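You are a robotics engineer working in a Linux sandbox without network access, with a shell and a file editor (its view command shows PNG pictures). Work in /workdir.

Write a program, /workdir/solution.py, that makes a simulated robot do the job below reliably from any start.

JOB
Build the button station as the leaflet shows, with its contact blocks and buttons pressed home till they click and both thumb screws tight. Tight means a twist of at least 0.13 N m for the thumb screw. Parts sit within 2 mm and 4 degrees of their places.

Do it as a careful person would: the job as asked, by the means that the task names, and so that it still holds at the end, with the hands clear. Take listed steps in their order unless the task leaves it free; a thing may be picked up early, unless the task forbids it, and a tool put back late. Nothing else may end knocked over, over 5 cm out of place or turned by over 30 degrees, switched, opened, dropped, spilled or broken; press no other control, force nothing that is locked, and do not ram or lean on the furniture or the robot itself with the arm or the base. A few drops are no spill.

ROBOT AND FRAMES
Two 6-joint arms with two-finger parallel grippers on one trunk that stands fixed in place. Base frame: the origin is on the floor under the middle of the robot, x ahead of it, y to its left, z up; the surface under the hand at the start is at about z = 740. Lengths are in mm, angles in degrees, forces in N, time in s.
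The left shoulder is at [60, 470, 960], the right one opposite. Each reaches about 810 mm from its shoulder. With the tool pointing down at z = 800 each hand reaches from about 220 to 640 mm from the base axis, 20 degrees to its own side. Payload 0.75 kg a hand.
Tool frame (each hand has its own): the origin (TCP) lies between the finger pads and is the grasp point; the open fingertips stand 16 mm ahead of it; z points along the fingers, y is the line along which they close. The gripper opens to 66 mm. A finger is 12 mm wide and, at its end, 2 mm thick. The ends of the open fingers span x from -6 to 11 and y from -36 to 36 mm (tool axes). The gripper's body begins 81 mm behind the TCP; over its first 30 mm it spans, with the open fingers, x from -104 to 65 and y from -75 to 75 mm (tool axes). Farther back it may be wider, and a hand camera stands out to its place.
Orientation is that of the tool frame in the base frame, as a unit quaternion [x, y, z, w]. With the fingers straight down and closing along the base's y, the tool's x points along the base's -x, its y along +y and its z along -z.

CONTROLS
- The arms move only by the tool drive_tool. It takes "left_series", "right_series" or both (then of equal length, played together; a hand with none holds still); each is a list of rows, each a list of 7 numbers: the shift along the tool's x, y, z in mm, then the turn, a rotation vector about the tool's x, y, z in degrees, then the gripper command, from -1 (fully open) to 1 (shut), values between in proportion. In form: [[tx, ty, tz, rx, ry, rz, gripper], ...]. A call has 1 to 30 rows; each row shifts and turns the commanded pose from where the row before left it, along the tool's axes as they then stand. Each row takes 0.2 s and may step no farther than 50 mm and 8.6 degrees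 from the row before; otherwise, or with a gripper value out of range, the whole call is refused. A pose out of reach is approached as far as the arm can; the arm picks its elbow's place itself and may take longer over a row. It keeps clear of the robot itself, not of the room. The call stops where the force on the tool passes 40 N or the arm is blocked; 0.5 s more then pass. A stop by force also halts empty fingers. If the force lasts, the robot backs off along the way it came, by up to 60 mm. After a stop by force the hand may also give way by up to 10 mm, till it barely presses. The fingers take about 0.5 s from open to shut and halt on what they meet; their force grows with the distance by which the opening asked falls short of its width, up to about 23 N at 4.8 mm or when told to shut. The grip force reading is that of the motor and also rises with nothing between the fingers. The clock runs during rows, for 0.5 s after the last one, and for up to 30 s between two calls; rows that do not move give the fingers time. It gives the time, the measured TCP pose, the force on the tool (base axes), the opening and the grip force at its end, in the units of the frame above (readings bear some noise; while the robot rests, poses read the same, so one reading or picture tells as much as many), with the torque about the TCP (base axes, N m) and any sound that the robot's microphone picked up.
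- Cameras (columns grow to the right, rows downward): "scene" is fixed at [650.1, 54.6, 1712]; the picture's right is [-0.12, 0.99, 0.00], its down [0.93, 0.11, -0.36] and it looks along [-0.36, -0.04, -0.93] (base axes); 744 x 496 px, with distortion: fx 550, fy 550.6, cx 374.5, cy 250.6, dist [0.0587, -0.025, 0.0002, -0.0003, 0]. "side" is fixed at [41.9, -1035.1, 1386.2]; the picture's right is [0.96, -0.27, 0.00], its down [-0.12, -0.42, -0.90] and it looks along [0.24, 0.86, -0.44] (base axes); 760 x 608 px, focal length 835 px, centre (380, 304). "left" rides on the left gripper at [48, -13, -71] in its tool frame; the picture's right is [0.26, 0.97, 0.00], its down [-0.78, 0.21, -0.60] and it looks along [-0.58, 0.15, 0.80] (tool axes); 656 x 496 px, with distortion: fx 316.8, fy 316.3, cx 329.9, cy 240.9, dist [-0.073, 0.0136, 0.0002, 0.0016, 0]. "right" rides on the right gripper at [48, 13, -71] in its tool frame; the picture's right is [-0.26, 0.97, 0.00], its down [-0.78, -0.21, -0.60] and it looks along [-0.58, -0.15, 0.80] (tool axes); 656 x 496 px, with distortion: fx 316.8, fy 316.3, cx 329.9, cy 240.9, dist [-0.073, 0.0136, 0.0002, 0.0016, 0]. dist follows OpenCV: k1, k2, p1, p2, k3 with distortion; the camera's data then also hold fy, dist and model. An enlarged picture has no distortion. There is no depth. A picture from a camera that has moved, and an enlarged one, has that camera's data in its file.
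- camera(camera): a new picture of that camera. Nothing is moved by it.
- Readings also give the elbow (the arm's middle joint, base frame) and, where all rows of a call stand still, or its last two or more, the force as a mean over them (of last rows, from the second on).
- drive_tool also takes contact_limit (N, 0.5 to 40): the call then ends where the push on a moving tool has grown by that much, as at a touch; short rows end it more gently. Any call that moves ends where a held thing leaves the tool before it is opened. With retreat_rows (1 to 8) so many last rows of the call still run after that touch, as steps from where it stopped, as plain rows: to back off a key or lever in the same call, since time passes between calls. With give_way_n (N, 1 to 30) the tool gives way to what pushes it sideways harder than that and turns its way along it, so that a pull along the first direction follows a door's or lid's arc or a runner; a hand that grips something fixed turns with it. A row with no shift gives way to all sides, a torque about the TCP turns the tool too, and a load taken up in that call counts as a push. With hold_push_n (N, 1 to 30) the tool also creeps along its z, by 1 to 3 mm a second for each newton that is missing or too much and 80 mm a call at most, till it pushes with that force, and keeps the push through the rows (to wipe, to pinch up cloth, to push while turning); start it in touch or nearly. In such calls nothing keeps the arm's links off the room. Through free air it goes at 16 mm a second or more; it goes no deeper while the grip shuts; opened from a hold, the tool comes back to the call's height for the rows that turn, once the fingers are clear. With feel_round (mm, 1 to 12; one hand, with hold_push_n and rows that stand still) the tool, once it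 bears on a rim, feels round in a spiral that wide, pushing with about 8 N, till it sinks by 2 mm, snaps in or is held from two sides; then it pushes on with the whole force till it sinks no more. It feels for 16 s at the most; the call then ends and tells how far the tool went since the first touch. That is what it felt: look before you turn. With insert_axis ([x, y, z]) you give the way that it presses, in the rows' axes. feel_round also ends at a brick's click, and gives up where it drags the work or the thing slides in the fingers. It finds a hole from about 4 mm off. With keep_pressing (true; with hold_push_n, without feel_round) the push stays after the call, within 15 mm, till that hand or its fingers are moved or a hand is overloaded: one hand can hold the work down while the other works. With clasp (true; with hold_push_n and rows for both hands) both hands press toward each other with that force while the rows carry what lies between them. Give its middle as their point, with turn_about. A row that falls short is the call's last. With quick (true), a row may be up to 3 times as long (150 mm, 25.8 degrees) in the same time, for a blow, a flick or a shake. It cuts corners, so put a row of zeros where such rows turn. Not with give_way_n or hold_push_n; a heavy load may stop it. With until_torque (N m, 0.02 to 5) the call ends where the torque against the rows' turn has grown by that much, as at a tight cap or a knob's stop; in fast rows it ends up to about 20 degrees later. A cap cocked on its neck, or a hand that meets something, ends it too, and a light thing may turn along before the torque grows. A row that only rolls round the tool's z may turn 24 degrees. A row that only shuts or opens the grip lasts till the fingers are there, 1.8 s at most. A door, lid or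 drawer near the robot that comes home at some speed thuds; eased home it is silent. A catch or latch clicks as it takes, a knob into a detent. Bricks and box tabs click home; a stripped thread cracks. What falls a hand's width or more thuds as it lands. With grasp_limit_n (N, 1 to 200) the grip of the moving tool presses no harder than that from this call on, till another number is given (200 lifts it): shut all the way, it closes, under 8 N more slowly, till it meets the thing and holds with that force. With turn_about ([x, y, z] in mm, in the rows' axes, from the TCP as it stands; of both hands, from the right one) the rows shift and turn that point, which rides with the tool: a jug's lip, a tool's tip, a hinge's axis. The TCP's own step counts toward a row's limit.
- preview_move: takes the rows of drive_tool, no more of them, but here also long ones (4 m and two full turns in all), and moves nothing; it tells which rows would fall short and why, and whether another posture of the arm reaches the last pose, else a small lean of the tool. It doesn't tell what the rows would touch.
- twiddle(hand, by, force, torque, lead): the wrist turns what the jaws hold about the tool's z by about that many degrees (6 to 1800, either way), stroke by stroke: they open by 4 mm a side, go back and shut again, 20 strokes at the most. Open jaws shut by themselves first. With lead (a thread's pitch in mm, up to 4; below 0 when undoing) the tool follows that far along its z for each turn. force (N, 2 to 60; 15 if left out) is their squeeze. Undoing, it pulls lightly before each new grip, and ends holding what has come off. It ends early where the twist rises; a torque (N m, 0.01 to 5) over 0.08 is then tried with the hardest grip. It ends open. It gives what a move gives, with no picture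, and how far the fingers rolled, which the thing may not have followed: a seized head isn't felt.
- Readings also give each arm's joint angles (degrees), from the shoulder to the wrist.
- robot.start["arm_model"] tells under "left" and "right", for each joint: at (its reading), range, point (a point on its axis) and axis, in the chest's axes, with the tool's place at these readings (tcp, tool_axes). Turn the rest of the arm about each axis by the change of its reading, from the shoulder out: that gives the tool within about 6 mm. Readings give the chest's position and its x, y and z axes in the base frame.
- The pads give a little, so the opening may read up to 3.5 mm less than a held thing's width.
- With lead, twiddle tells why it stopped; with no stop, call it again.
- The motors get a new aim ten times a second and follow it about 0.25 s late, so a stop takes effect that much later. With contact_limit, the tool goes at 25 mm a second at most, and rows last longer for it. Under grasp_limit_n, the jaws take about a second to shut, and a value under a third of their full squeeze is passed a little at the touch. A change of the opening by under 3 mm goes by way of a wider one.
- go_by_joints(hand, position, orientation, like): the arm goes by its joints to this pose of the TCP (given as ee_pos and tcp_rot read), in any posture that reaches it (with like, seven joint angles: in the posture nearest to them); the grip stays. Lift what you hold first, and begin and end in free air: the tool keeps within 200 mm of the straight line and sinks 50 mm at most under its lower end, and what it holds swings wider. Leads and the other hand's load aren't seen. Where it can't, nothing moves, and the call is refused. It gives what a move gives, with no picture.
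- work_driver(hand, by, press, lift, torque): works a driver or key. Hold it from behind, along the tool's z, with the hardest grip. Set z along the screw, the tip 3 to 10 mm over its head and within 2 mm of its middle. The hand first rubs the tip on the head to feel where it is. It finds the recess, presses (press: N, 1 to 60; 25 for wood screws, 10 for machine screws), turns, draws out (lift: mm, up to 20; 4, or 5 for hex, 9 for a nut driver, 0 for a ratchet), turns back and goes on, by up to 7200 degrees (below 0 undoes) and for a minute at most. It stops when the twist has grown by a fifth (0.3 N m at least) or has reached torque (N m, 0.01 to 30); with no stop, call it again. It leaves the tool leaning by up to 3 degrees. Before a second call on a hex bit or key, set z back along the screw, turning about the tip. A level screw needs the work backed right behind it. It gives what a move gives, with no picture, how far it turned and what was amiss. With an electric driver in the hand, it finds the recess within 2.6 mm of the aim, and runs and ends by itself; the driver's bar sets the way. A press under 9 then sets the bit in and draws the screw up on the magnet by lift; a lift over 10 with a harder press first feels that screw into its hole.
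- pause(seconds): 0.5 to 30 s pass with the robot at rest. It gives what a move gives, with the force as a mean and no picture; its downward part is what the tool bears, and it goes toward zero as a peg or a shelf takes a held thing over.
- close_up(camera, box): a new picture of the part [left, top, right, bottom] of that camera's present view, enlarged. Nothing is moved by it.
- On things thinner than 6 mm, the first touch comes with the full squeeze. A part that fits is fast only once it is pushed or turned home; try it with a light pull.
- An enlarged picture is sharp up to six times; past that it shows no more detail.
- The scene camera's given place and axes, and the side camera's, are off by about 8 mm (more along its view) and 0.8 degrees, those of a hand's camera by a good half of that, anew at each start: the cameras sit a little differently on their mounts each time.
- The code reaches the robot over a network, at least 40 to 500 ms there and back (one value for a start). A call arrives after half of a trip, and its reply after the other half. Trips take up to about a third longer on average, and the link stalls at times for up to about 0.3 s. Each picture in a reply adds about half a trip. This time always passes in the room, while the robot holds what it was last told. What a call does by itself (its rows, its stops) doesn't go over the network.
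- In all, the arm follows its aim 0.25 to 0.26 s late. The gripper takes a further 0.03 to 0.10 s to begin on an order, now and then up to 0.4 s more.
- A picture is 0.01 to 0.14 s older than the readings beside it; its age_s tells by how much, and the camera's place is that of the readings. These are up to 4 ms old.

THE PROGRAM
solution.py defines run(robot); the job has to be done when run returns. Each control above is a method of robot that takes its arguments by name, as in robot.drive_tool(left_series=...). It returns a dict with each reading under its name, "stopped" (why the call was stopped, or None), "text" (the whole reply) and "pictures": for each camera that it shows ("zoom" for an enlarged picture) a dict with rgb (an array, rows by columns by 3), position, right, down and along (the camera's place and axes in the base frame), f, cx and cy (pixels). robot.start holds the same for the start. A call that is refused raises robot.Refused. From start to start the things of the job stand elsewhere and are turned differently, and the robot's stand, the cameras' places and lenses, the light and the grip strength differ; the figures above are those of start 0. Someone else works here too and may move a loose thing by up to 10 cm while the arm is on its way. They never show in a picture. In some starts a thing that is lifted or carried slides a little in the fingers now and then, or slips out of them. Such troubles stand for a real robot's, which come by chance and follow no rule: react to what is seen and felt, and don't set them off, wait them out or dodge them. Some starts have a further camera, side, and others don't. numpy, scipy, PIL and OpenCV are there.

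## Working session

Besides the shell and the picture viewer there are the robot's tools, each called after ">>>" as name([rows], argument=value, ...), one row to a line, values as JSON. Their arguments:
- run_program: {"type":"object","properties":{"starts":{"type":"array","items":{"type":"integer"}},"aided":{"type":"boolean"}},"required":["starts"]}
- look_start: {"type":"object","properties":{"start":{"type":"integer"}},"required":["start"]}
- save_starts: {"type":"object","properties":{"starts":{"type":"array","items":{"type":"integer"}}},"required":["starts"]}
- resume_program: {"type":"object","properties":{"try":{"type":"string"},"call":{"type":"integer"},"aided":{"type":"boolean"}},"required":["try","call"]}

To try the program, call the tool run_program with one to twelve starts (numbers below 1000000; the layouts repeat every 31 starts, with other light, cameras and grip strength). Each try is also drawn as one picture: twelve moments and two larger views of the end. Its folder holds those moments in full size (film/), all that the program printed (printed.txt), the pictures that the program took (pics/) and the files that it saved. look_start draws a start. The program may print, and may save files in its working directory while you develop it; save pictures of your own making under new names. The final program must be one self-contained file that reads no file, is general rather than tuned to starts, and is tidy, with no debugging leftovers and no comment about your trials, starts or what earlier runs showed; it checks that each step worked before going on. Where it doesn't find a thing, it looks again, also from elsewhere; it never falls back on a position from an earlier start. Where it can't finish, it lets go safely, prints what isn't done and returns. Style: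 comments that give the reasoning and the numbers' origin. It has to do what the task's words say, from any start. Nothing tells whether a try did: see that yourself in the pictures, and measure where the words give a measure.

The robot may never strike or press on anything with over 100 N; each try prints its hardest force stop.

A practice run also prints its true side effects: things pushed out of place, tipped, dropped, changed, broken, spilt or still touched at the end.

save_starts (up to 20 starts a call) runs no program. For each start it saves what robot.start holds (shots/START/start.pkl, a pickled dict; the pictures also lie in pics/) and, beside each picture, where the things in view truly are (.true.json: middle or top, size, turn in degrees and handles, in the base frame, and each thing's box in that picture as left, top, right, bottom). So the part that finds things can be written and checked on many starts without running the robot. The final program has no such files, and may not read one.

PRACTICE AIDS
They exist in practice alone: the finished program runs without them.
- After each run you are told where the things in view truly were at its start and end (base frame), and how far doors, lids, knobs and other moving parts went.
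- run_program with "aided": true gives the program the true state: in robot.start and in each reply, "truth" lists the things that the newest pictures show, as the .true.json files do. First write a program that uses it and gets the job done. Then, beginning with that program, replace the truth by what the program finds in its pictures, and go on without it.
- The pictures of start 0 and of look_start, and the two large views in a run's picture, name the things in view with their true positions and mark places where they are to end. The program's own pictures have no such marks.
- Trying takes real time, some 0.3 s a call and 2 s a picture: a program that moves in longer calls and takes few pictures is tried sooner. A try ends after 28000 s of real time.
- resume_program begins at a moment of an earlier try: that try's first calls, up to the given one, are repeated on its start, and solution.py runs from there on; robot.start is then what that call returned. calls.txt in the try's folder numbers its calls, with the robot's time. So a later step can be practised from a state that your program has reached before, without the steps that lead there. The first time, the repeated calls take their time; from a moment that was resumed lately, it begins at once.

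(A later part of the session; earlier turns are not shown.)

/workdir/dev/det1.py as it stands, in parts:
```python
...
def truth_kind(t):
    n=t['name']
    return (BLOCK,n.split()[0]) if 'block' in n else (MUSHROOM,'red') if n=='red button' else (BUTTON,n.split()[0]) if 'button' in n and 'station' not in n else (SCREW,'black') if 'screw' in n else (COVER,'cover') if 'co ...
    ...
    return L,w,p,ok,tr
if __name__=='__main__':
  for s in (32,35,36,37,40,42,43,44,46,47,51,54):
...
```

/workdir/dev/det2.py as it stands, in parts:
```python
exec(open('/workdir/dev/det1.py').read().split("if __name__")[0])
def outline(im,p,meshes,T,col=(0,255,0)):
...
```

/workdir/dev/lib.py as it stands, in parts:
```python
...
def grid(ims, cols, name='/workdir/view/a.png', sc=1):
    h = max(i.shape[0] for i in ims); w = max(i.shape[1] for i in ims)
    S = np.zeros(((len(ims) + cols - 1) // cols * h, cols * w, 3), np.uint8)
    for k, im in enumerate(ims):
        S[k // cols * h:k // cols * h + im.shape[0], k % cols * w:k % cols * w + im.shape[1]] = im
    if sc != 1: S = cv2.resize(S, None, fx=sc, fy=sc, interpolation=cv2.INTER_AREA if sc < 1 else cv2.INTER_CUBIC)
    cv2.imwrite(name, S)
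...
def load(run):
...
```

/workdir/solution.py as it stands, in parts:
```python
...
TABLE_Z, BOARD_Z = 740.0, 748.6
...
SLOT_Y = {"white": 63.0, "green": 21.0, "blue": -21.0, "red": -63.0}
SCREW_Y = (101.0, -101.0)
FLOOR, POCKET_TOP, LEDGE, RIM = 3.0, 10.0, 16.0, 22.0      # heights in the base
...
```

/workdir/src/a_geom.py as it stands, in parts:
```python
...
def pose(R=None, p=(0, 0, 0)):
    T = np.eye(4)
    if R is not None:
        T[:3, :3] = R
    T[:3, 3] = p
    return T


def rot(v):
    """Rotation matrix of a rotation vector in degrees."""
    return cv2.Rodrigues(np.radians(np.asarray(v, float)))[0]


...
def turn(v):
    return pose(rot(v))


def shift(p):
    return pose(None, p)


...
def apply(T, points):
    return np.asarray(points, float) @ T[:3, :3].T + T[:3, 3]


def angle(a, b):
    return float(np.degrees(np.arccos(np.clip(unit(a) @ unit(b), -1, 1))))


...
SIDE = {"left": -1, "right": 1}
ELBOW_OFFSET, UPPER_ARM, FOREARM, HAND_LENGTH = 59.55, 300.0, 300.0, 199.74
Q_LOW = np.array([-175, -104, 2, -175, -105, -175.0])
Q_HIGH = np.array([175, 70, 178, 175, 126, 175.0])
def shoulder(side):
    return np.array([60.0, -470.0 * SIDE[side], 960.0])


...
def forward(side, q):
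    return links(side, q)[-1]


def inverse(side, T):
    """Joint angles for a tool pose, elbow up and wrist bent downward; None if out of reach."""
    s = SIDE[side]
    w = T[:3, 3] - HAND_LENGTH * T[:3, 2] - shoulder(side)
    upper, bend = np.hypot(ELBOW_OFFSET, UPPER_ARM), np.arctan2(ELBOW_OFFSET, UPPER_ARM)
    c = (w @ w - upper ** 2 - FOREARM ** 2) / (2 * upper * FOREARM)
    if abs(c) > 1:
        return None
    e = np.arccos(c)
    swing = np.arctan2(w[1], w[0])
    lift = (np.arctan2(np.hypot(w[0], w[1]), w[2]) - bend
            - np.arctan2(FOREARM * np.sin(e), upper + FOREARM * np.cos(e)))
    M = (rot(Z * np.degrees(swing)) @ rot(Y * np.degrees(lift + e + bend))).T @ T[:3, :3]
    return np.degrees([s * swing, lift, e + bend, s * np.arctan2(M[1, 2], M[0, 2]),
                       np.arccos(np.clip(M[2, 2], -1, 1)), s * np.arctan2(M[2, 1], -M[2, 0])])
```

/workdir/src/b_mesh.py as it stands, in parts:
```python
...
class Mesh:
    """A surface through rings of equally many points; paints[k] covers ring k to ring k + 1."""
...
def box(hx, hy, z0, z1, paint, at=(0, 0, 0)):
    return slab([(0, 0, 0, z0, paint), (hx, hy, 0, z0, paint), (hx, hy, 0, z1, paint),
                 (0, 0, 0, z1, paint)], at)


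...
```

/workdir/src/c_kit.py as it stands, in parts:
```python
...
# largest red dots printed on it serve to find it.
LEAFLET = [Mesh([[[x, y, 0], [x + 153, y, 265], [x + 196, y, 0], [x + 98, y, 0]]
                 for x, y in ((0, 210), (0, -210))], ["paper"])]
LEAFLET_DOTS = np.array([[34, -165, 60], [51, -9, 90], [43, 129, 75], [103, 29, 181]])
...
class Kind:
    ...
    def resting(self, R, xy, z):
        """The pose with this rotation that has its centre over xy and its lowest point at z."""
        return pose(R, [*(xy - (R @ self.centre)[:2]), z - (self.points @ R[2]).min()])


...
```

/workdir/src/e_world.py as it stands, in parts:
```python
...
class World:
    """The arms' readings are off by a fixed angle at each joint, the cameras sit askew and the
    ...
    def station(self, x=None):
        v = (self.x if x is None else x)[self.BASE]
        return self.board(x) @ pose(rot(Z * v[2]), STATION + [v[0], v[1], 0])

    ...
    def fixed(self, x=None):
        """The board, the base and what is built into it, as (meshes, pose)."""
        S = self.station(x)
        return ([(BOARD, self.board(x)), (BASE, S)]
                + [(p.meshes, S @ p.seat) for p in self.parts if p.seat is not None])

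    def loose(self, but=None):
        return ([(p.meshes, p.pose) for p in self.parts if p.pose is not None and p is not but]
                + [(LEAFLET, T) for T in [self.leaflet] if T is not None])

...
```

View /workdir/view/a.png

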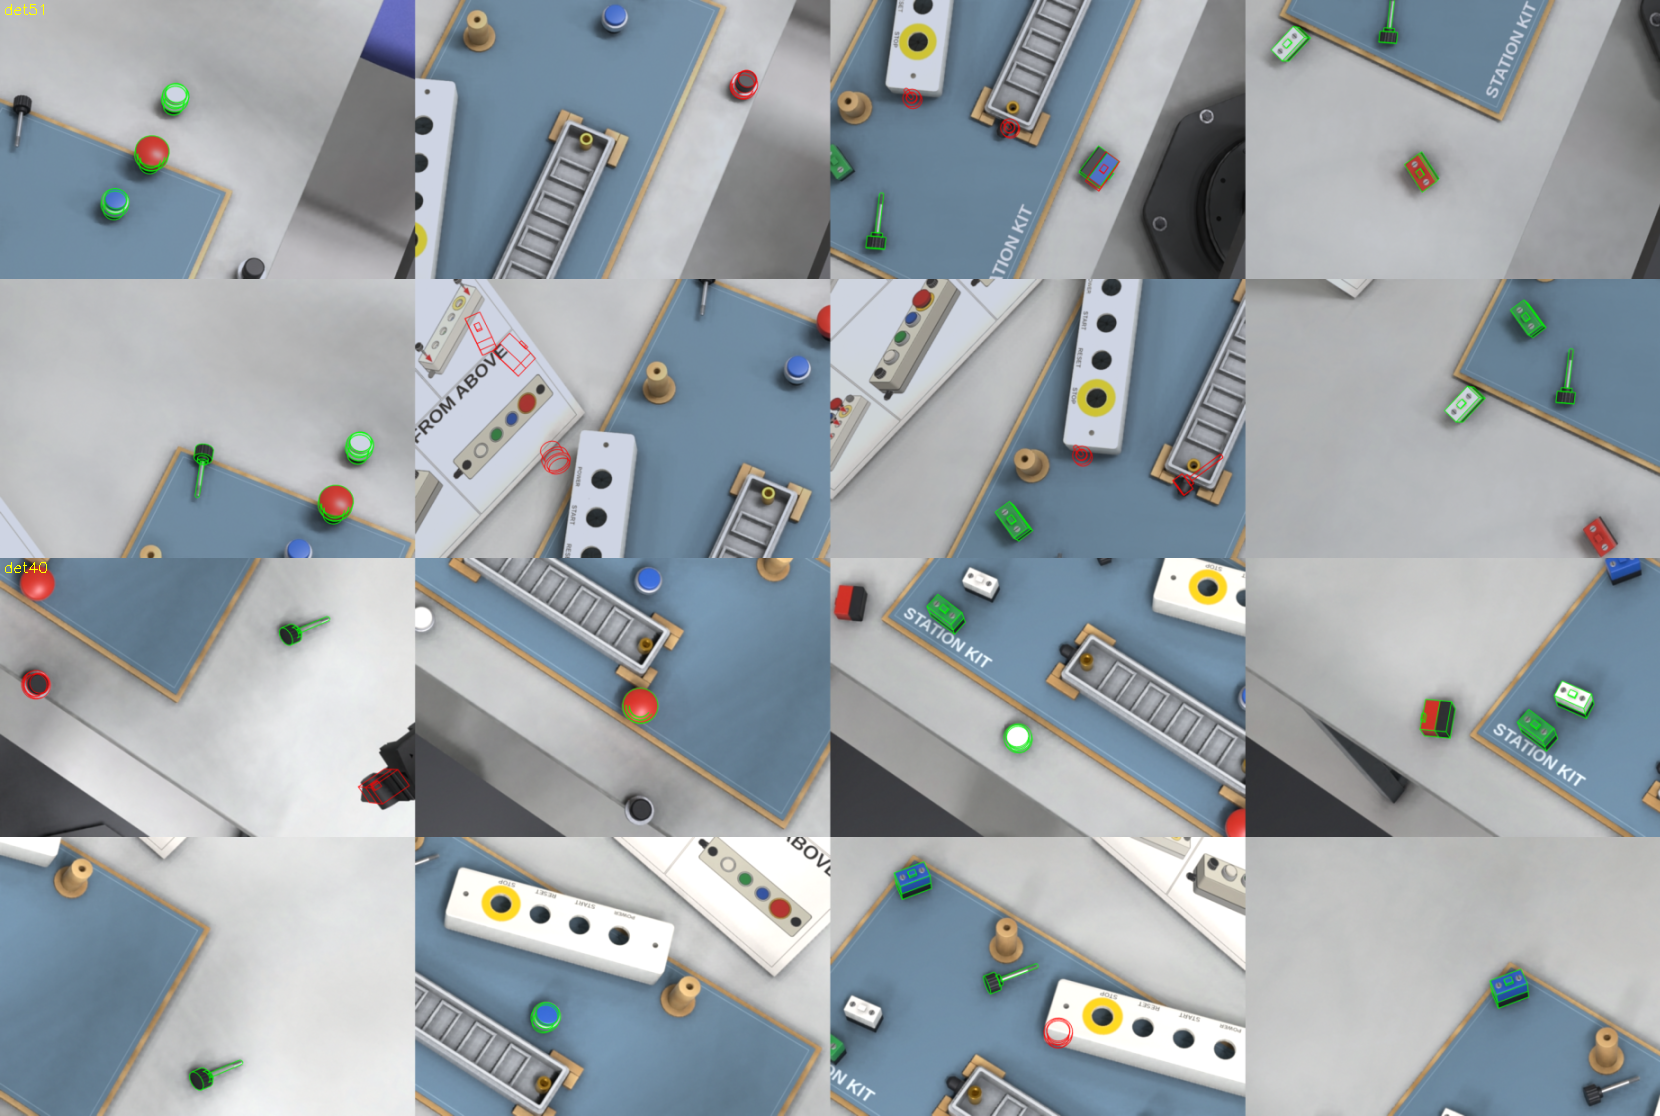

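```bash
cd /workdir; export OMP_NUM_THREADS=1; python - <<'E'
s=open('src/c_kit.py').read()
s=s.replace("""LEAFLET = [Mesh([[[x, y, 0], [x + 153, y, 265], [x + 196, y, 0], [x + 98, y, 0]]
                 for x, y in ((0, 210), (0, -210))], ["paper"])]""","""LEAFLET = [Mesh([[[153 * s, y, 265 * s] for s in np.linspace(0, 1, 28)] + [[196, y, 0]]
                 for y in (-210, 210)], ["paper"])]""")
open('src/c_kit.py','w').write(s)
s=open('src/a_geom.py').read()
i=s.index('def inverse(side, T):')
s=s[:i]+'''def inverse(side, T):
    """Joint angles for one tool pose or many, elbow up and wrist bent down; NaN out of reach."""
    s = SIDE[side]
    x, y, z = np.moveaxis(T[..., :3, 3] - HAND_LENGTH * T[..., :3, 2] - shoulder(side), -1, 0)
    upper, bend = np.hypot(ELBOW_OFFSET, UPPER_ARM), np.arctan2(ELBOW_OFFSET, UPPER_ARM)
    c = (x * x + y * y + z * z - upper ** 2 - FOREARM ** 2) / (2 * upper * FOREARM)
    e = np.arccos(np.where(np.abs(c) <= 1, c, np.nan))
    swing = np.arctan2(y, x)
    lift = (np.arctan2(np.hypot(x, y), z) - bend
            - np.arctan2(FOREARM * np.sin(e), upper + FOREARM * np.cos(e)))
    (cs, cp), (ss, sp) = np.cos([swing, lift + e + bend]), np.sin([swing, lift + e + bend])
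    # The tool's axes as seen from the forearm give the wrist's three angles.
    u, v, w = (np.einsum("i...,...ij->j...", np.array(axis), T[..., :3, :3])
               for axis in ((cs * cp, ss * cp, -sp), (-ss, cs, 0 * cs), (cs * sp, ss * sp, cp)))
    return np.degrees(np.stack([s * swing, lift, e + bend, s * np.arctan2(v[2], u[2]),
                                np.arccos(np.clip(w[2], -1, 1)), s * np.arctan2(w[1], -w[0])], -1))
'''
open('src/a_geom.py','w').write(s)
E
python - <<'E'
exec(open('/workdir/dev/lib.py').read())
q=np.array([[20,10,70,30,60,-100],[-50,-20,110,-60,100,160.]])
for s in SIDE:
    T=np.array([forward(s,a) for a in q]); print(inverse(s,T),inverse(s,T[0]),inverse(s,shift([2000,0,0])))
print(LEAFLET[0].normals[[0,26,27,28]])
tr=pickle.load(open('/workdir/dev/truth.pkl','rb')); print(type(tr)); print(tr[3] if not isinstance(tr[3],dict) else list(tr[3].items())[:20])
E
```

```text
[[  20.   10.   70.   30.   60. -100.]
 [ -50.  -20.  110.  -60.  100.  160.]] [  20.   10.   70.   30.   60. -100.] [13.62   nan   nan   nan   nan   nan]
[[  20.   10.   70.   30.   60. -100.]
 [ -50.  -20.  110.  -60.  100.  160.]] [  20.   10.   70.   30.   60. -100.] [13.62   nan   nan   nan   nan   nan]
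[[-0.87  0.    0.5 ]
 [-0.87  0.    0.5 ]
 [ 0.99  0.    0.16]
 [ 0.    0.   -1.  ]]
<class 'dict'>
[{'name': 'station cover', 'centre': [530.0, -30.0, 767.0], 'size': [232.0, 58.0, 36.0], 'yaw': -90.0, 'tilt': 0, 'foot_top_z': [749.0, 785.0], 'box': [151, 221, 317, 312]}, {'name': 'white contact block', 'centre': [303.0, 302.0, 755.0], 'size': [18.0, 34.0, 31.0], 'yaw': -59.0, 'tilt': 0, 'foot_top_z': [740.0, 771.0], 'box': [591, 109, 644, 163]}, {'name': 'green contact block', 'centre': [293.0, -107.0, 755.0], 'size': [18.0, 34.0, 31.0], 'yaw': -81.0, 'tilt': 0, 'foot_top_z': [740.0, 771.0], 'box': [102, -25, 151, -3]}, {'name': 'blue contact block', 'centre': [610.0, 67.0, 760.0], 'size': [18.0, 34.0, 31.0], 'yaw': -100.0, 'tilt': 21, 'foot_top_z': [740.0, 781.0], 'box': [269, 307, 295, 337]}, {'name': 'red contact block', 'centre': [523.0, 182.0, 764.0], 'size': [18.0, 34.0, 31.0], 'yaw': 106.0, 'tilt': 0, 'foot_top_z': [749.0, 780.0], 'box': [385, 276, 407, 315]}, {'name': 'white button', 'centre': [592.0, -283.0, 763.0], 'size': [29.0, 29.0, 29.0], 'yaw': -2.0, 'tilt': 0, 'foot_top_z': [749.0, 778.0]}, {'name': 'green button', 'centre': [398.0, -257.0, 763.0], 'size': [29.0, 29.0, 29.0], 'yaw': 138.0, 'tilt': 0, 'foot_top_z': [749.0, 778.0]}, {'name': 'blue button', 'centre': [471.0, -224.0, 763.0], 'size': [29.0, 29.0, 29.0], 'yaw': -56.0, 'tilt': 0, 'foot_top_z': [749.0, 778.0], 'box': [-13, 145, 34, 167]}, {'name': 'red button', 'centre': [395.0, -183.0, 767.0], 'size': [36.0, 36.0, 37.0], 'yaw': 33.0, 'tilt': 0, 'foot_top_z': [749.0, 786.0], 'box': [-7, 63, 62, 116]}, {'name': 'thumb screw', 'centre': [418.0, 130.0, 759.0], 'size': [20.0, 20.0, 58.0], 'yaw': -38.0, 'tilt': 90, 'foot_top_z': [746.0, 771.0], 'box': [358, 171, 402, 224]}, {'name': 'thumb screw', 'centre':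 [339.0, -235.0, 759.0], 'size': [20.0, 20.0, 58.0], 'yaw': 51.0, 'tilt': 90, 'foot_top_z': [746.0, 771.0]}, {'name': 'station base', 'centre': [395.0, -21.0, 760.0], 'size': [250.0, 58.0, 22.0], 'yaw': -90.0, 'tilt': 0, 'foot_top_z': [749.0, 771.0], 'box': [69, 54, 367, 198]}, {'name': 'station kit board', 'centre': [455.0, -30.0, 767.0], 'size': [640.0, 280.0, 55.0], 'yaw': -90.0, 'tilt': 0, 'foot_top_z': [740.0, 795.0], 'box': [-12, -22, 589, 336]}, {'name': 'button station leaflet', 'centre': [765.0, -5.0, 873.0], 'size': [420.0, 193.0, 265.0], 'yaw': -82.0, 'tilt': 0, 'foot_top_z': [740.0, 1005.0], 'box': [23, 313, 366, 512]}]
```

```bash
cd /workdir; export OMP_NUM_THREADS=1; cat > src/g_plan.py <<'E'


# ----------------------------------------------------------------------------------------------
# Planning: which hand takes a part how, and whether it must be set down and taken anew on the way
# ----------------------------------------------------------------------------------------------

def shell(x, y, z, spacing=16):
    """Points on the outside of a box given by its three ranges."""
    axes = [np.linspace(a, b, int(np.ceil((b - a) / spacing)) + 1) for a, b in (x, y, z)]
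    points = np.stack(np.meshgrid(*axes), -1).reshape(-1, 3)
    return points[((points == points.min(0)) | (points == points.max(0))).any(1)]


# The hand in its tool frame: rear fingers, rail, the two camera mounts and the wrist.
BODY = np.vstack([shell((-34, 34), (-62, 62), (-80, -54)), shell((-37, 37), (-75, 75), (-111, -81)),
                  shell((-104, -37), (-28, 28), (-125, -93)), shell((37, 65), (-28, 28), (-111, -70)),
                  shell((-45, 45), (-45, 45), (-245, -111), 23)])
# One finger's wedge, from its tip (s = 0) to 51 mm behind it.
WEDGE = np.array([[x, y, 16 - 51 * s] for s in (0, 0.1, 0.2, 0.32, 0.45, 0.6, 0.8, 1)
                  for x in np.linspace(-1.8 - 18.2 * s, 8.2 + 10.1 * s, 3 + int(4 * s))
                  for y in (5.1 * s, 1.8 + 22.7 * s)])
PLATFORM = [box(90, 640, 0, 833, "black", 90 * X)]
OPEN = 66.0
PLAY = 11.0         # by how much the jaws stand wider than a part when they pass over it


def finger_points(gap):
    side = WEDGE + np.multiply.outer(gap / 2, Y)[..., None, :]
    return np.concatenate([side, side * [1, -1, 1]], -2)


class Terrain:
    """The height of everything but one part, on a grid. As nothing overhangs, a hand that is
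    clear somewhere can also get there straight from above."""

    CELL, CORNER = 2.0, np.array([0.0, -800.0])

    def __init__(self, world, but=None):
        self.bare = np.full((800, 480), TABLE_Z, np.float32)
        faces = [face for meshes, T in world.fixed() + world.loose(but) + [(PLATFORM, np.eye(4))]
                 for m in meshes for face in apply(T, m.points)[m.faces[m.normals @ T[2, :3] > 0.01]]]
        for face in sorted(faces, key=lambda f: f[:, 2].max()):
            corners = np.round((face[:, :2] - self.CORNER) / self.CELL * 16).astype(np.int32)
            cv2.fillConvexPoly(self.bare, corners, max(TABLE_Z, face[:, 2].max()), shift=4)
        self.fine, self.wide, self.coarse = (cv2.dilate(self.bare, self.disc(mm)) for mm in (2, 6, 10))
        self.table_edge = world.table_edge

    def disc(self, radius):
        return cv2.getStructuringElement(cv2.MORPH_ELLIPSE, (2 * int(radius / self.CELL) + 1,) * 2)

    def at(self, heights, points):
        i = np.round((points[..., :2] - self.CORNER) / self.CELL).astype(np.int32)
        return heights[np.clip(i[..., 1], 0, 799), np.clip(i[..., 0], 0, 479)]

    def clearance(self, heights, poses, points):
        """For each pose: how high above the heights the lowest of these points is."""
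        placed = points @ np.swapaxes(poses[:, :3, :3], 1, 2) + poses[:, None, :3, 3]
        return (placed[..., 2] - self.at(heights, placed)).min(1)

    def headroom(self, poses, gap, load=None):
        """The same for a hand under way, which allows for a part that is not where it is thought."""
        points = np.vstack([BODY, finger_points(gap)] + ([] if load is None else [load]))
        return self.clearance(np.maximum(self.coarse, BOARD_Z + 32), poses, points)

    def spots(self, count, room):
        """Level places with that much room (mm) round them, the roomiest first."""
        step = cv2.morphologyEx(self.bare, cv2.MORPH_GRADIENT, np.ones((3, 3), np.uint8))
        x, y = np.meshgrid(*(c + self.CELL * np.arange(n) for c, n in zip(self.CORNER, self.bare.shape[::-1])))
        level = (step < 1) & (self.bare < BOARD_Z + 1) & (x > self.table_edge + 35)
        free = np.minimum(cv2.distanceTransform(level.astype(np.uint8), cv2.DIST_L2, 5) * self.CELL, 70)
        # Places that both hands reach are worth most.
        merit = np.where((free > room) & (x < 600) & (np.abs(y) < 420), free - np.abs(y) / 8 + 100, 0)
        found = []
        while len(found) < count and merit.max() > 0:
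            k = merit.argmax()
            found.append(np.array([x.flat[k], y.flat[k], self.bare.flat[k]]))
            merit[np.hypot(x - x.flat[k], y - y.flat[k]) < 55] = 0
        return found


def strain(q):
    """What a posture costs: more toward a stretched elbow, a straight wrist or a joint's end."""
    margin = np.minimum(q - Q_LOW, Q_HIGH - q).min(-1)
    cost = sum(np.maximum(easy - value, 0) / 5
               for value, easy in ((q[..., 2], 32), (q[..., 4], 32), (margin, 16)))
    return np.where((q[..., 2] > 19) & (q[..., 4] > 14) & (margin > 5), cost, np.inf)


class Grasps:
    """The ways to hold a kind of part: the tool's pose in the part's frame, the width between
    the jaws, and what each costs for carrying and for putting the part into the station.

    holds: (turn about the part's z, width, the point between the pads, how far the fingertips
    reach past it, cost). Each is tried at every pitch about the line on which the jaws close.
    """

    def __init__(self, holds, pitches, fitting):
        rows = [(shift(point) @ turn(Z * spin) @ turn(Y * (180 + pitch)) @ shift([-3.2, 0, past - 16]),
                 width, cost, fitting(pitch)) for spin, width, point, past, cost in holds for pitch in pitches]
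        self.poses, self.widths, self.costs, self.fitting = (np.array(v) for v in zip(*rows))


def upright(limit):
    """A part that is pressed in with a slanted hand would pivot between the pads."""
    return lambda pitch: (pitch / 10) ** 2 if abs(pitch) <= limit else np.inf


ANY_PITCH = range(-135, 136, 5)
GRASPS = {
    BLOCK: Grasps([(0, 17.8, 20 * Z, 7, 0), (0, 17.8, 15 * Z, 4, 1), (90, 34, 15 * Z, 4, 1)],
                  ANY_PITCH, upright(20)),
    # The fingertips end above the cover when the bezel sits on it.
    BUTTON: Grasps([(0, 28.8, 18.5 * Z, 3, 0)], ANY_PITCH, upright(20)),
    MUSHROOM: Grasps([(0, 35.6, 27 * Z, 4, 0)], ANY_PITCH, upright(20)),
    # A screw goes in with its shaft slanting toward the hand's camera, which then sees the tip.
    SCREW: Grasps([(0, 19.5, 52 * Z, 4, 0)], ANY_PITCH,
                  lambda pitch: abs(pitch + 48) / 10 if -65 <= pitch <= -30 else np.inf),
    COVER: Grasps([(spin, 58, [0, y, 24], 6, (y / 12) ** 2) for spin in (90, 270) for y in (0, 14, -14, 28, -28)],
                  range(-35, 36, 5), lambda pitch: (pitch / 15) ** 2),
}
# How a part may be set down between two holds.
STAGING = {BLOCK: [0 * X, 90 * X, 90 * Y], BUTTON: [0 * Y, 74 * Y, 90 * Y], MUSHROOM: [0 * Y, 71 * Y, 90 * Y],
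           SCREW: [90 * Y], COVER: [0 * Y]}
TRANSFER_COST = 9.0


class Move:
    """One hand takes the part with the tool at `take` and puts it at `goal`, the tool at `put`."""

    def __init__(self, side, width, take, put, goal, final):
        self.side, self.width, self.take, self.put, self.goal, self.final = side, width, take, put, goal, final


class Planner:
    def __init__(self, world, part):
        self.world, self.part, self.kind = world, part, part.kind
        self.terrain = Terrain(world, part)

    def cost(self, side, tools, widths):
        """What each of these tool poses costs; infinite where the arm or the room forbids it."""
        offsets, terrain = self.world.x[World.JOINTS[side]], self.terrain
        cost = strain(inverse(side, tools) - offsets)
        cost += np.where(inverse(side, shift(45 * Z) @ tools)[:, 4] > 8, 0, np.inf)
        possible = np.flatnonzero(np.isfinite(cost))
        for k in np.array_split(possible, len(possible) // 1500 + 1):
            cost[k] += 1.5 * (np.degrees(np.arccos(np.clip(-tools[k, 2, 2], -1, 1))) / 45) ** 2
            jaws = np.concatenate([finger_points(widths[k]), finger_points(np.minimum(widths[k] + PLAY, OPEN))], 1)
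            cost[k] += np.where(terrain.clearance(terrain.fine, tools[k], jaws) > 0.9, 0, np.inf)
            cost[k] += 2.5 * (terrain.clearance(terrain.wide, tools[k], jaws) < 0)
            k = k[np.isfinite(cost[k])]
            room = terrain.clearance(terrain.coarse, tools[k], BODY)
            cost[k] += np.where(room > 5, np.maximum(20 - room, 0) / 6, np.inf)
        return cost

    def table(self, poses, grasps, widths):
        """The least cost for each pose of the part, hand and grasp, and the spin that has it."""
        spun = poses[:, None] @ self.kind.spins
        # Only tools that point down within 55 degrees, with fairly level jaws, come into question.
        up = np.einsum("psi,gij->psgj", spun[:, :, 2, :3], grasps[:, :3, 1:3])
        p, s, g = np.nonzero((up[..., 1] < -0.57) & (np.abs(up[..., 0]) < (0.14 if self.kind.round else 0.5)))
        costs = np.full((len(poses), 2, len(grasps), len(self.kind.spins)), np.inf, np.float32)
        for hand, side in enumerate(SIDE):
            costs[p, hand, g, s] = self.cost(side, spun[p, s] @ grasps[g], widths[g])
        return costs.min(3), costs.argmin(3)

    def stages(self):
        """Poses in which the part could lie clear of everything on the table or the mat."""
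        kind, terrain = self.kind, self.terrain
        poses = [kind.resting(rot(Z * yaw) @ rot(rest), spot[:2], spot[2]) for spot in terrain.spots(16, 33)
                 for rest in STAGING[kind] for yaw in range(0, 1 if kind.round and not rest.any() else 360, 20)]
        if kind is COVER:
            poses = [T @ shift(kind.centre * Y) for T in poses]
        poses = np.reshape(poses, (-1, 4, 4))
        outline = shell(*zip(kind.points.min(0), kind.points.max(0)), 10)
        under = apply_all(poses, outline)
        return poses[np.ptp(terrain.at(terrain.coarse, under), axis=1) + np.ptp(terrain.at(terrain.bare, under), axis=1) < 1]

    def next_move(self, seat, held=None, shun=()):
        """The first move of the cheapest way to the seat, or None.

        held: (side, tool pose in the part's frame, width) if a hand has the part already.
        shun: moves that have failed; the like of them cost more.
        """
        known = GRASPS[self.kind]
        grasps, widths, costs, fitting = known.poses, known.widths, known.costs, known.fitting
        if held:
            like = np.abs(self.kind.spins[:, None] @ grasps - held[1])[..., :3, :].sum(-2) @ [9, 9, 9, 0.2]
            like = like.min(0).argmin()
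            grasps, widths = np.concatenate([grasps, [held[1]]]), np.r_[widths, held[2]]
            costs, fitting = np.r_[costs, 0], np.r_[fitting, fitting[like]]
        poses = np.array([seat if held else self.part.pose, seat])
        table, spin = self.table(poses, grasps, widths)
        table[1] += fitting
        if held:
            table[0] = np.inf
            table[0, list(SIDE).index(held[0]), -1] = 0
        for move in shun:
            hand = list(SIDE).index(move.side)
            tools = poses[0] @ self.kind.spins[spin[0, hand]] @ grasps
            table[0, hand] += 4 * (np.abs(tools - move.take)[:, :3, :3].max((1, 2)) < 0.3)
        if (table.sum(0) + costs).min() > TRANSFER_COST:
            stages = self.stages()
            more = self.table(stages, grasps, widths)
            poses, table, spin = (np.concatenate(v) for v in zip((poses, table, spin), (stages, *more)))
        # value[i]: the cost of getting from pose i to the seat, by up to five moves.
        value = np.where(np.arange(len(poses)) == 1, 0, np.inf)
        for _ in range(4):
            onward = (table + value[:, None, None]).min(0) + costs
            value[2:] = TRANSFER_COST + (table[2:] + onward).min((1, 2))
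        total = table[0] + table + value[:, None, None] + costs
        if not np.isfinite(total.min()):
            return None
        k, hand, g = np.unravel_index(total.argmin(), total.shape)
        take, goal = (poses[i] @ self.kind.spins[spin[i, hand, g]] for i in (0, k))
        move = Move(list(SIDE)[hand], widths[g], take @ grasps[g], goal @ grasps[g], goal, k == 1)
        move.total = total.min()
        return move
E
python - <<'E'
s=open('/workdir/src/a_geom.py').read()
s=s.replace('''def angle(a, b):''','''def apply_all(poses, points):
    return points @ np.swapaxes(poses[:, :3, :3], 1, 2) + poses[:, None, :3, 3]


def angle(a, b):''')
open('/workdir/src/a_geom.py','w').write(s)
s=open('/workdir/src/g_plan.py').read()
s=s.replace("placed = points @ np.swapaxes(poses[:, :3, :3], 1, 2) + poses[:, None, :3, 3]","placed = apply_all(poses, points)")
open('/workdir/src/g_plan.py','w').write(s)
E
python - <<'E'
exec(open('/workdir/dev/lib.py').read())
tr=pickle.load(open('/workdir/dev/truth.pkl','rb'))
import collections
print([ (k,len(v)) for k,v in tr.items()])
for k in tr:
    for t in tr[k]:
        if ('block' in t['name'] and t['tilt']>5) : print(k,t['name'][:5],t['tilt'],t['yaw'],t['size'],t['foot_top_z'],end=' | ')
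E
```

```text
[(0, 13), (1, 13), (2, 13), (3, 14), (4, 13), (5, 14), (6, 13), (7, 13), (8, 13), (9, 13), (10, 13), (11, 13), (12, 13), (13, 13), (14, 13), (15, 14), (16, 13), (17, 13), (18, 13), (19, 13), (20, 13), (21, 14), (22, 13), (23, 13), (24, 13), (25, 13), (26, 13), (27, 13), (28, 14), (29, 14), (30, 14)]
2 green 90 -152.0 [18.0, 34.0, 31.0] [740.0, 758.0] | 3 blue  21 -100.0 [18.0, 34.0, 31.0] [740.0, 781.0] | 4 white 19 75.0 [18.0, 34.0, 31.0] [740.0, 780.0] | 5 blue  90 -69.0 [18.0, 34.0, 31.0] [740.0, 758.0] | 5 red c 90 -32.0 [18.0, 34.0, 31.0] [740.0, 758.0] | 6 white 90 8.0 [18.0, 34.0, 31.0] [740.0, 758.0] | 6 green 27 62.0 [18.0, 34.0, 31.0] [739.0, 784.0] | 6 red c 90 -77.0 [18.0, 34.0, 31.0] [740.0, 758.0] | 9 red c 90 166.0 [18.0, 34.0, 31.0] [740.0, 758.0] | 11 blue  90 43.0 [18.0, 34.0, 31.0] [740.0, 758.0] | 12 green 20 87.0 [18.0, 34.0, 31.0] [740.0, 781.0] | 13 white 90 40.0 [18.0, 34.0, 31.0] [740.0, 758.0] | 13 green 90 161.0 [18.0, 34.0, 31.0] [740.0, 758.0] | 17 white 90 165.0 [18.0, 34.0, 31.0] [740.0, 758.0] | 20 blue  90 114.0 [18.0, 34.0, 31.0] [740.0, 758.0] | 22 red c 90 5.0 [18.0, 34.0, 31.0] [740.0, 758.0] | 23 green 19 -127.0 [18.0, 34.0, 31.0] [740.0, 781.0] | 23 blue  19 126.0 [18.0, 34.0, 31.0] [740.0, 781.0] | 23 red c 90 -10.0 [18.0, 34.0, 31.0] [740.0, 758.0] | 24 white 90 180.0 [18.0, 34.0, 31.0] [740.0, 758.0] | 24 red c 17 -87.0 [18.0, 34.0, 31.0] [740.0, 779.0] | 25 blue  90 55.0 [18.0, 34.0, 31.0] [740.0, 758.0] | 26 red c 90 -105.0 [18.0, 34.0, 31.0] [740.0, 758.0] | 27 white 20 38.0 [18.0, 34.0, 31.0] [740.0, 782.0] | 29 white 23 -6.0 [18.0, 34.0, 31.0] [740.0, 782.0] | 30 green 21 62.0 [18.0, 34.0, 31.0] [740.0, 782.0] | 
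```

```bash
cd /workdir; export OMP_NUM_THREADS=1; cat > dev/pl1.py <<'E'
exec(open('/workdir/dev/det1.py').read().split("if __name__")[0])
TR=pickle.load(open('/workdir/dev/truth.pkl','rb'))
def world_of(k,rng):
    w=World(None); tr=TR[k]; B=[t for t in tr if 'board' in t['name']][0]['centre']; w.x[:2]=B[:2]; w.table_edge=B[0]+TABLE_EDGE
    w.leaflet=pose(None,[B[0]+195,B[1],740]); sc=list(w.screws)
    for t in tr:
        kc=truth_kind(t)
        if not kc: continue
        kind,col=kc; p=sc.pop() if kind is SCREW else [p for p in w.parts if p.kind is kind and p.colour==col][0]
        yaw=t['yaw']+90 if kind is COVER else rng.uniform(0,360)
        R=rot(Z*yaw)@rot((X if kind is BLOCK and t['tilt']>60 else Y)*t['tilt'])
        mid=(kind.points.min(0)+kind.points.max(0))/2
        xy=np.array(t['centre'][:2])+(R@(kind.centre-mid))[:2]
        p.pose=kind.resting(R,xy,w.level(xy) if kind is not COVER else BOARD_Z)
    return w
def seat_of(w,p):
    return shift([0,SLOT_Y[p.colour],FLOOR]) if p.kind is BLOCK else shift(LEDGE*Z) if p.kind is COVER else shift([0,SCREW_Y[w.screws.index(p)],24]) if p.kind is SCREW else shift([0,SLOT_Y[p.colour],38])
if __name__=='__main__':
  for k in map(int,sys.argv[1:]):
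    rng=np.random.default_rng(k); w=world_of(k,rng); out=[]; t0=time.time()
    for p in w.parts:
        seat=seat_of(w,p); s=''
        for i in range(6):
            m=Planner(w,p).next_move(w.station()@seat)
            if m is None: s+='FAIL'; break
            if i==0: c=m.total
            s+=m.side[0].upper() if not m.final else m.side[0]
            p.pose=m.goal
            if m.final: s+=f'{c:.0f}'; break
        p.pose=None; p.seat=seat if p.kind is not SCREW else seat@shift(-14*Z); out.append(s)
        if p.kind is SCREW:
            pl=Planner(w,p); T=w.station()@seat@shift(52*Z); tools=np.array([T@turn(Z*a)@turn(180*Y)@shift(-12*Z) for a in range(0,360,15)])
            out.append('(%s)'%'/'.join('%.0f'%np.nanmax(np.r_[0,inverse(sd,tools)[:,2]]) for sd in SIDE))
    print(k,w.x[:2],' '.join(out),round(time.time()-t0))
E
(python dev/pl1.py $(seq 0 15) > /tmp/d1.txt 2>&1 & python dev/pl1.py $(seq 16 30) > /tmp/d2.txt 2>&1; wait); cat /tmp/d1.txt /tmp/d2.txt
```

```text
0 [405. -30.] Lr10 l2 l0 l1 r2 FAIL (0/95) Rl19 (81/0) r0 r0 r0 r0 10
1 [505.  20.] r0 l3 l1 l0 r15 Rr14 (0/60) FAIL (71/0) r0 RRr26 Ll15 FAIL 14
2 [505.  70.] l2 l0 Ll15 l0 l13 FAIL (0/38) l3 (82/0) r2 FAIL FAIL FAIL 15
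3 [455. -30.] Lr12 FAIL r0 l0 r6 Rr14 (0/86) FAIL (71/0) r0 r0 r0 r1 20
4 [455. -80.] Lr13 FAIL Lr12 l2 r2 r8 (0/96) l3 (53/28) r0 r0 r0 r0 26
5 [455.  20.] Ll20 Ll14 l0 l0 Ll11 FAIL (0/73) Ll12 (83/0) r0 r1 Rr17 Rl20 29
6 [455.  20.] RRr23 l1 l4 LLl23 l7 FAIL (0/73) Ll12 (83/0) r0 r0 l2 Rl17 43
7 [455. -30.] LRr21 l5 l1 l0 l5 r3 (0/86) FAIL (71/0) r6 r0 r0 r1 22
8 [455.  20.] l4 l1 l0 l0 l7 r6 (0/73) Rr12 (83/0) r0 r0 r1 Rl17 7
9 [ 455. -130.] LRr23 Lr12 Lr11 Lr13 r1 r5 (0/104) FAIL (12/57) r0 r0 RLr30 r0 64
10 [455. 120.] l0 l0 l5 l0 l1 Ll12 (53/30) FAIL (102/0) r2 Rl11 l2 l0 10
11 [455. -80.] Lr12 FAIL Lr12 l2 r2 r7 (0/96) FAIL (53/28) Rr11 r0 r0 r0 39
12 [455.  20.] l4 l1 Ll14 l0 r5 Rr15 (0/73) FAIL (83/0) Rr11 r0 RRr26 Rl17 32
13 [505.  70.] l2 l0 LLl23 FAIL l4 FAIL (0/38) FAIL (82/0) r2 Ll12 l0 FAIL 45
14 [455.  20.] l4 l1 l0 l0 Ll12 Rr12 (0/73) Ll12 (83/0) r0 RRr25 r1 Rl17 21
15 [405.  70.] l0 l0 l0 l0 l0 FAIL (44/70) Ll12 (103/0) r0 FAIL Rl13 Rl12 22
16 [455. -30.] Lr13 Lr14 l1 l0 r6 r4 (0/86) l6 (71/0) r0 r0 RRr24 r1 22
17 [455.  20.] l4 l1 l0 RLl27 l7 r3 (0/73) FAIL (83/0) r0 RRr26 r1 Rl17 26
18 [ 455. -130.] Lr11 r7 Lr19 Lr11 r0 r3 (0/104) FAIL (12/57) r0 r1 r0 r0 27
19 [455.  70.] l0 l0 l0 l0 l3 Rr12 (0/57) l3 (94/0) r0 r2 Rl17 Rl17 10
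20 [505.  20.] Lr18 LLl26 l1 l1 LRr44 r6 (0/60) Ll12 (71/0) r0 r1 FAIL FAIL 33
21 [455.  70.] l0 l0 l0 l0 l3 Rr18 (0/57) l6 (94/0) r0 r2 Rl18 Rl18 9
22 [455.  70.] LLl23 l0 l0 l0 l3 FAIL (0/57) Ll12 (94/0) r0 r2 Rl17 Rl17 29
23 [455. 120.] LLl27 l0 l0 l0 l2 FAIL (53/30) Ll13 (102/0) r2 l2 Rl16 Rl16 33
24 [ 455. -130.] FAIL Lr11 Lr11 FAIL r1 r4 (0/104) FAIL (12/57) r0 r0 r0 r0 43
25 [455. -80.] LRr21 LRr25 LRr21 l2 r1 Rr16 (0/96) l4 (53/28) r0 r0 r0 RRr25 76
26 [ 455. -180.] Lr19 r0 Lr9 Lr9 r0 Rr12 (0/111) Rl13 (0/73) FAIL r0 r0 RLr27 54
27 [455. 120.] l7 l0 l0 l1 l1 Rr12 (53/30) FAIL (102/0) r2 RLl28 l0 Ll13 21
28 [455.  20.] l4 l1 l0 l0 l7 r3 (0/73) l4 (83/0) Rr11 r0 r1 l0 5
29 [455.  20.] l4 l2 l0 l0 l11 Rr12 (0/73) FAIL (83/0) r0 l0 r1 RRl30 15
30 [455. 120.] l7 l0 l2 l0 l0 Rr12 (53/30) l4 (102/0) r2 l0 Ll12 Rl16 14
```

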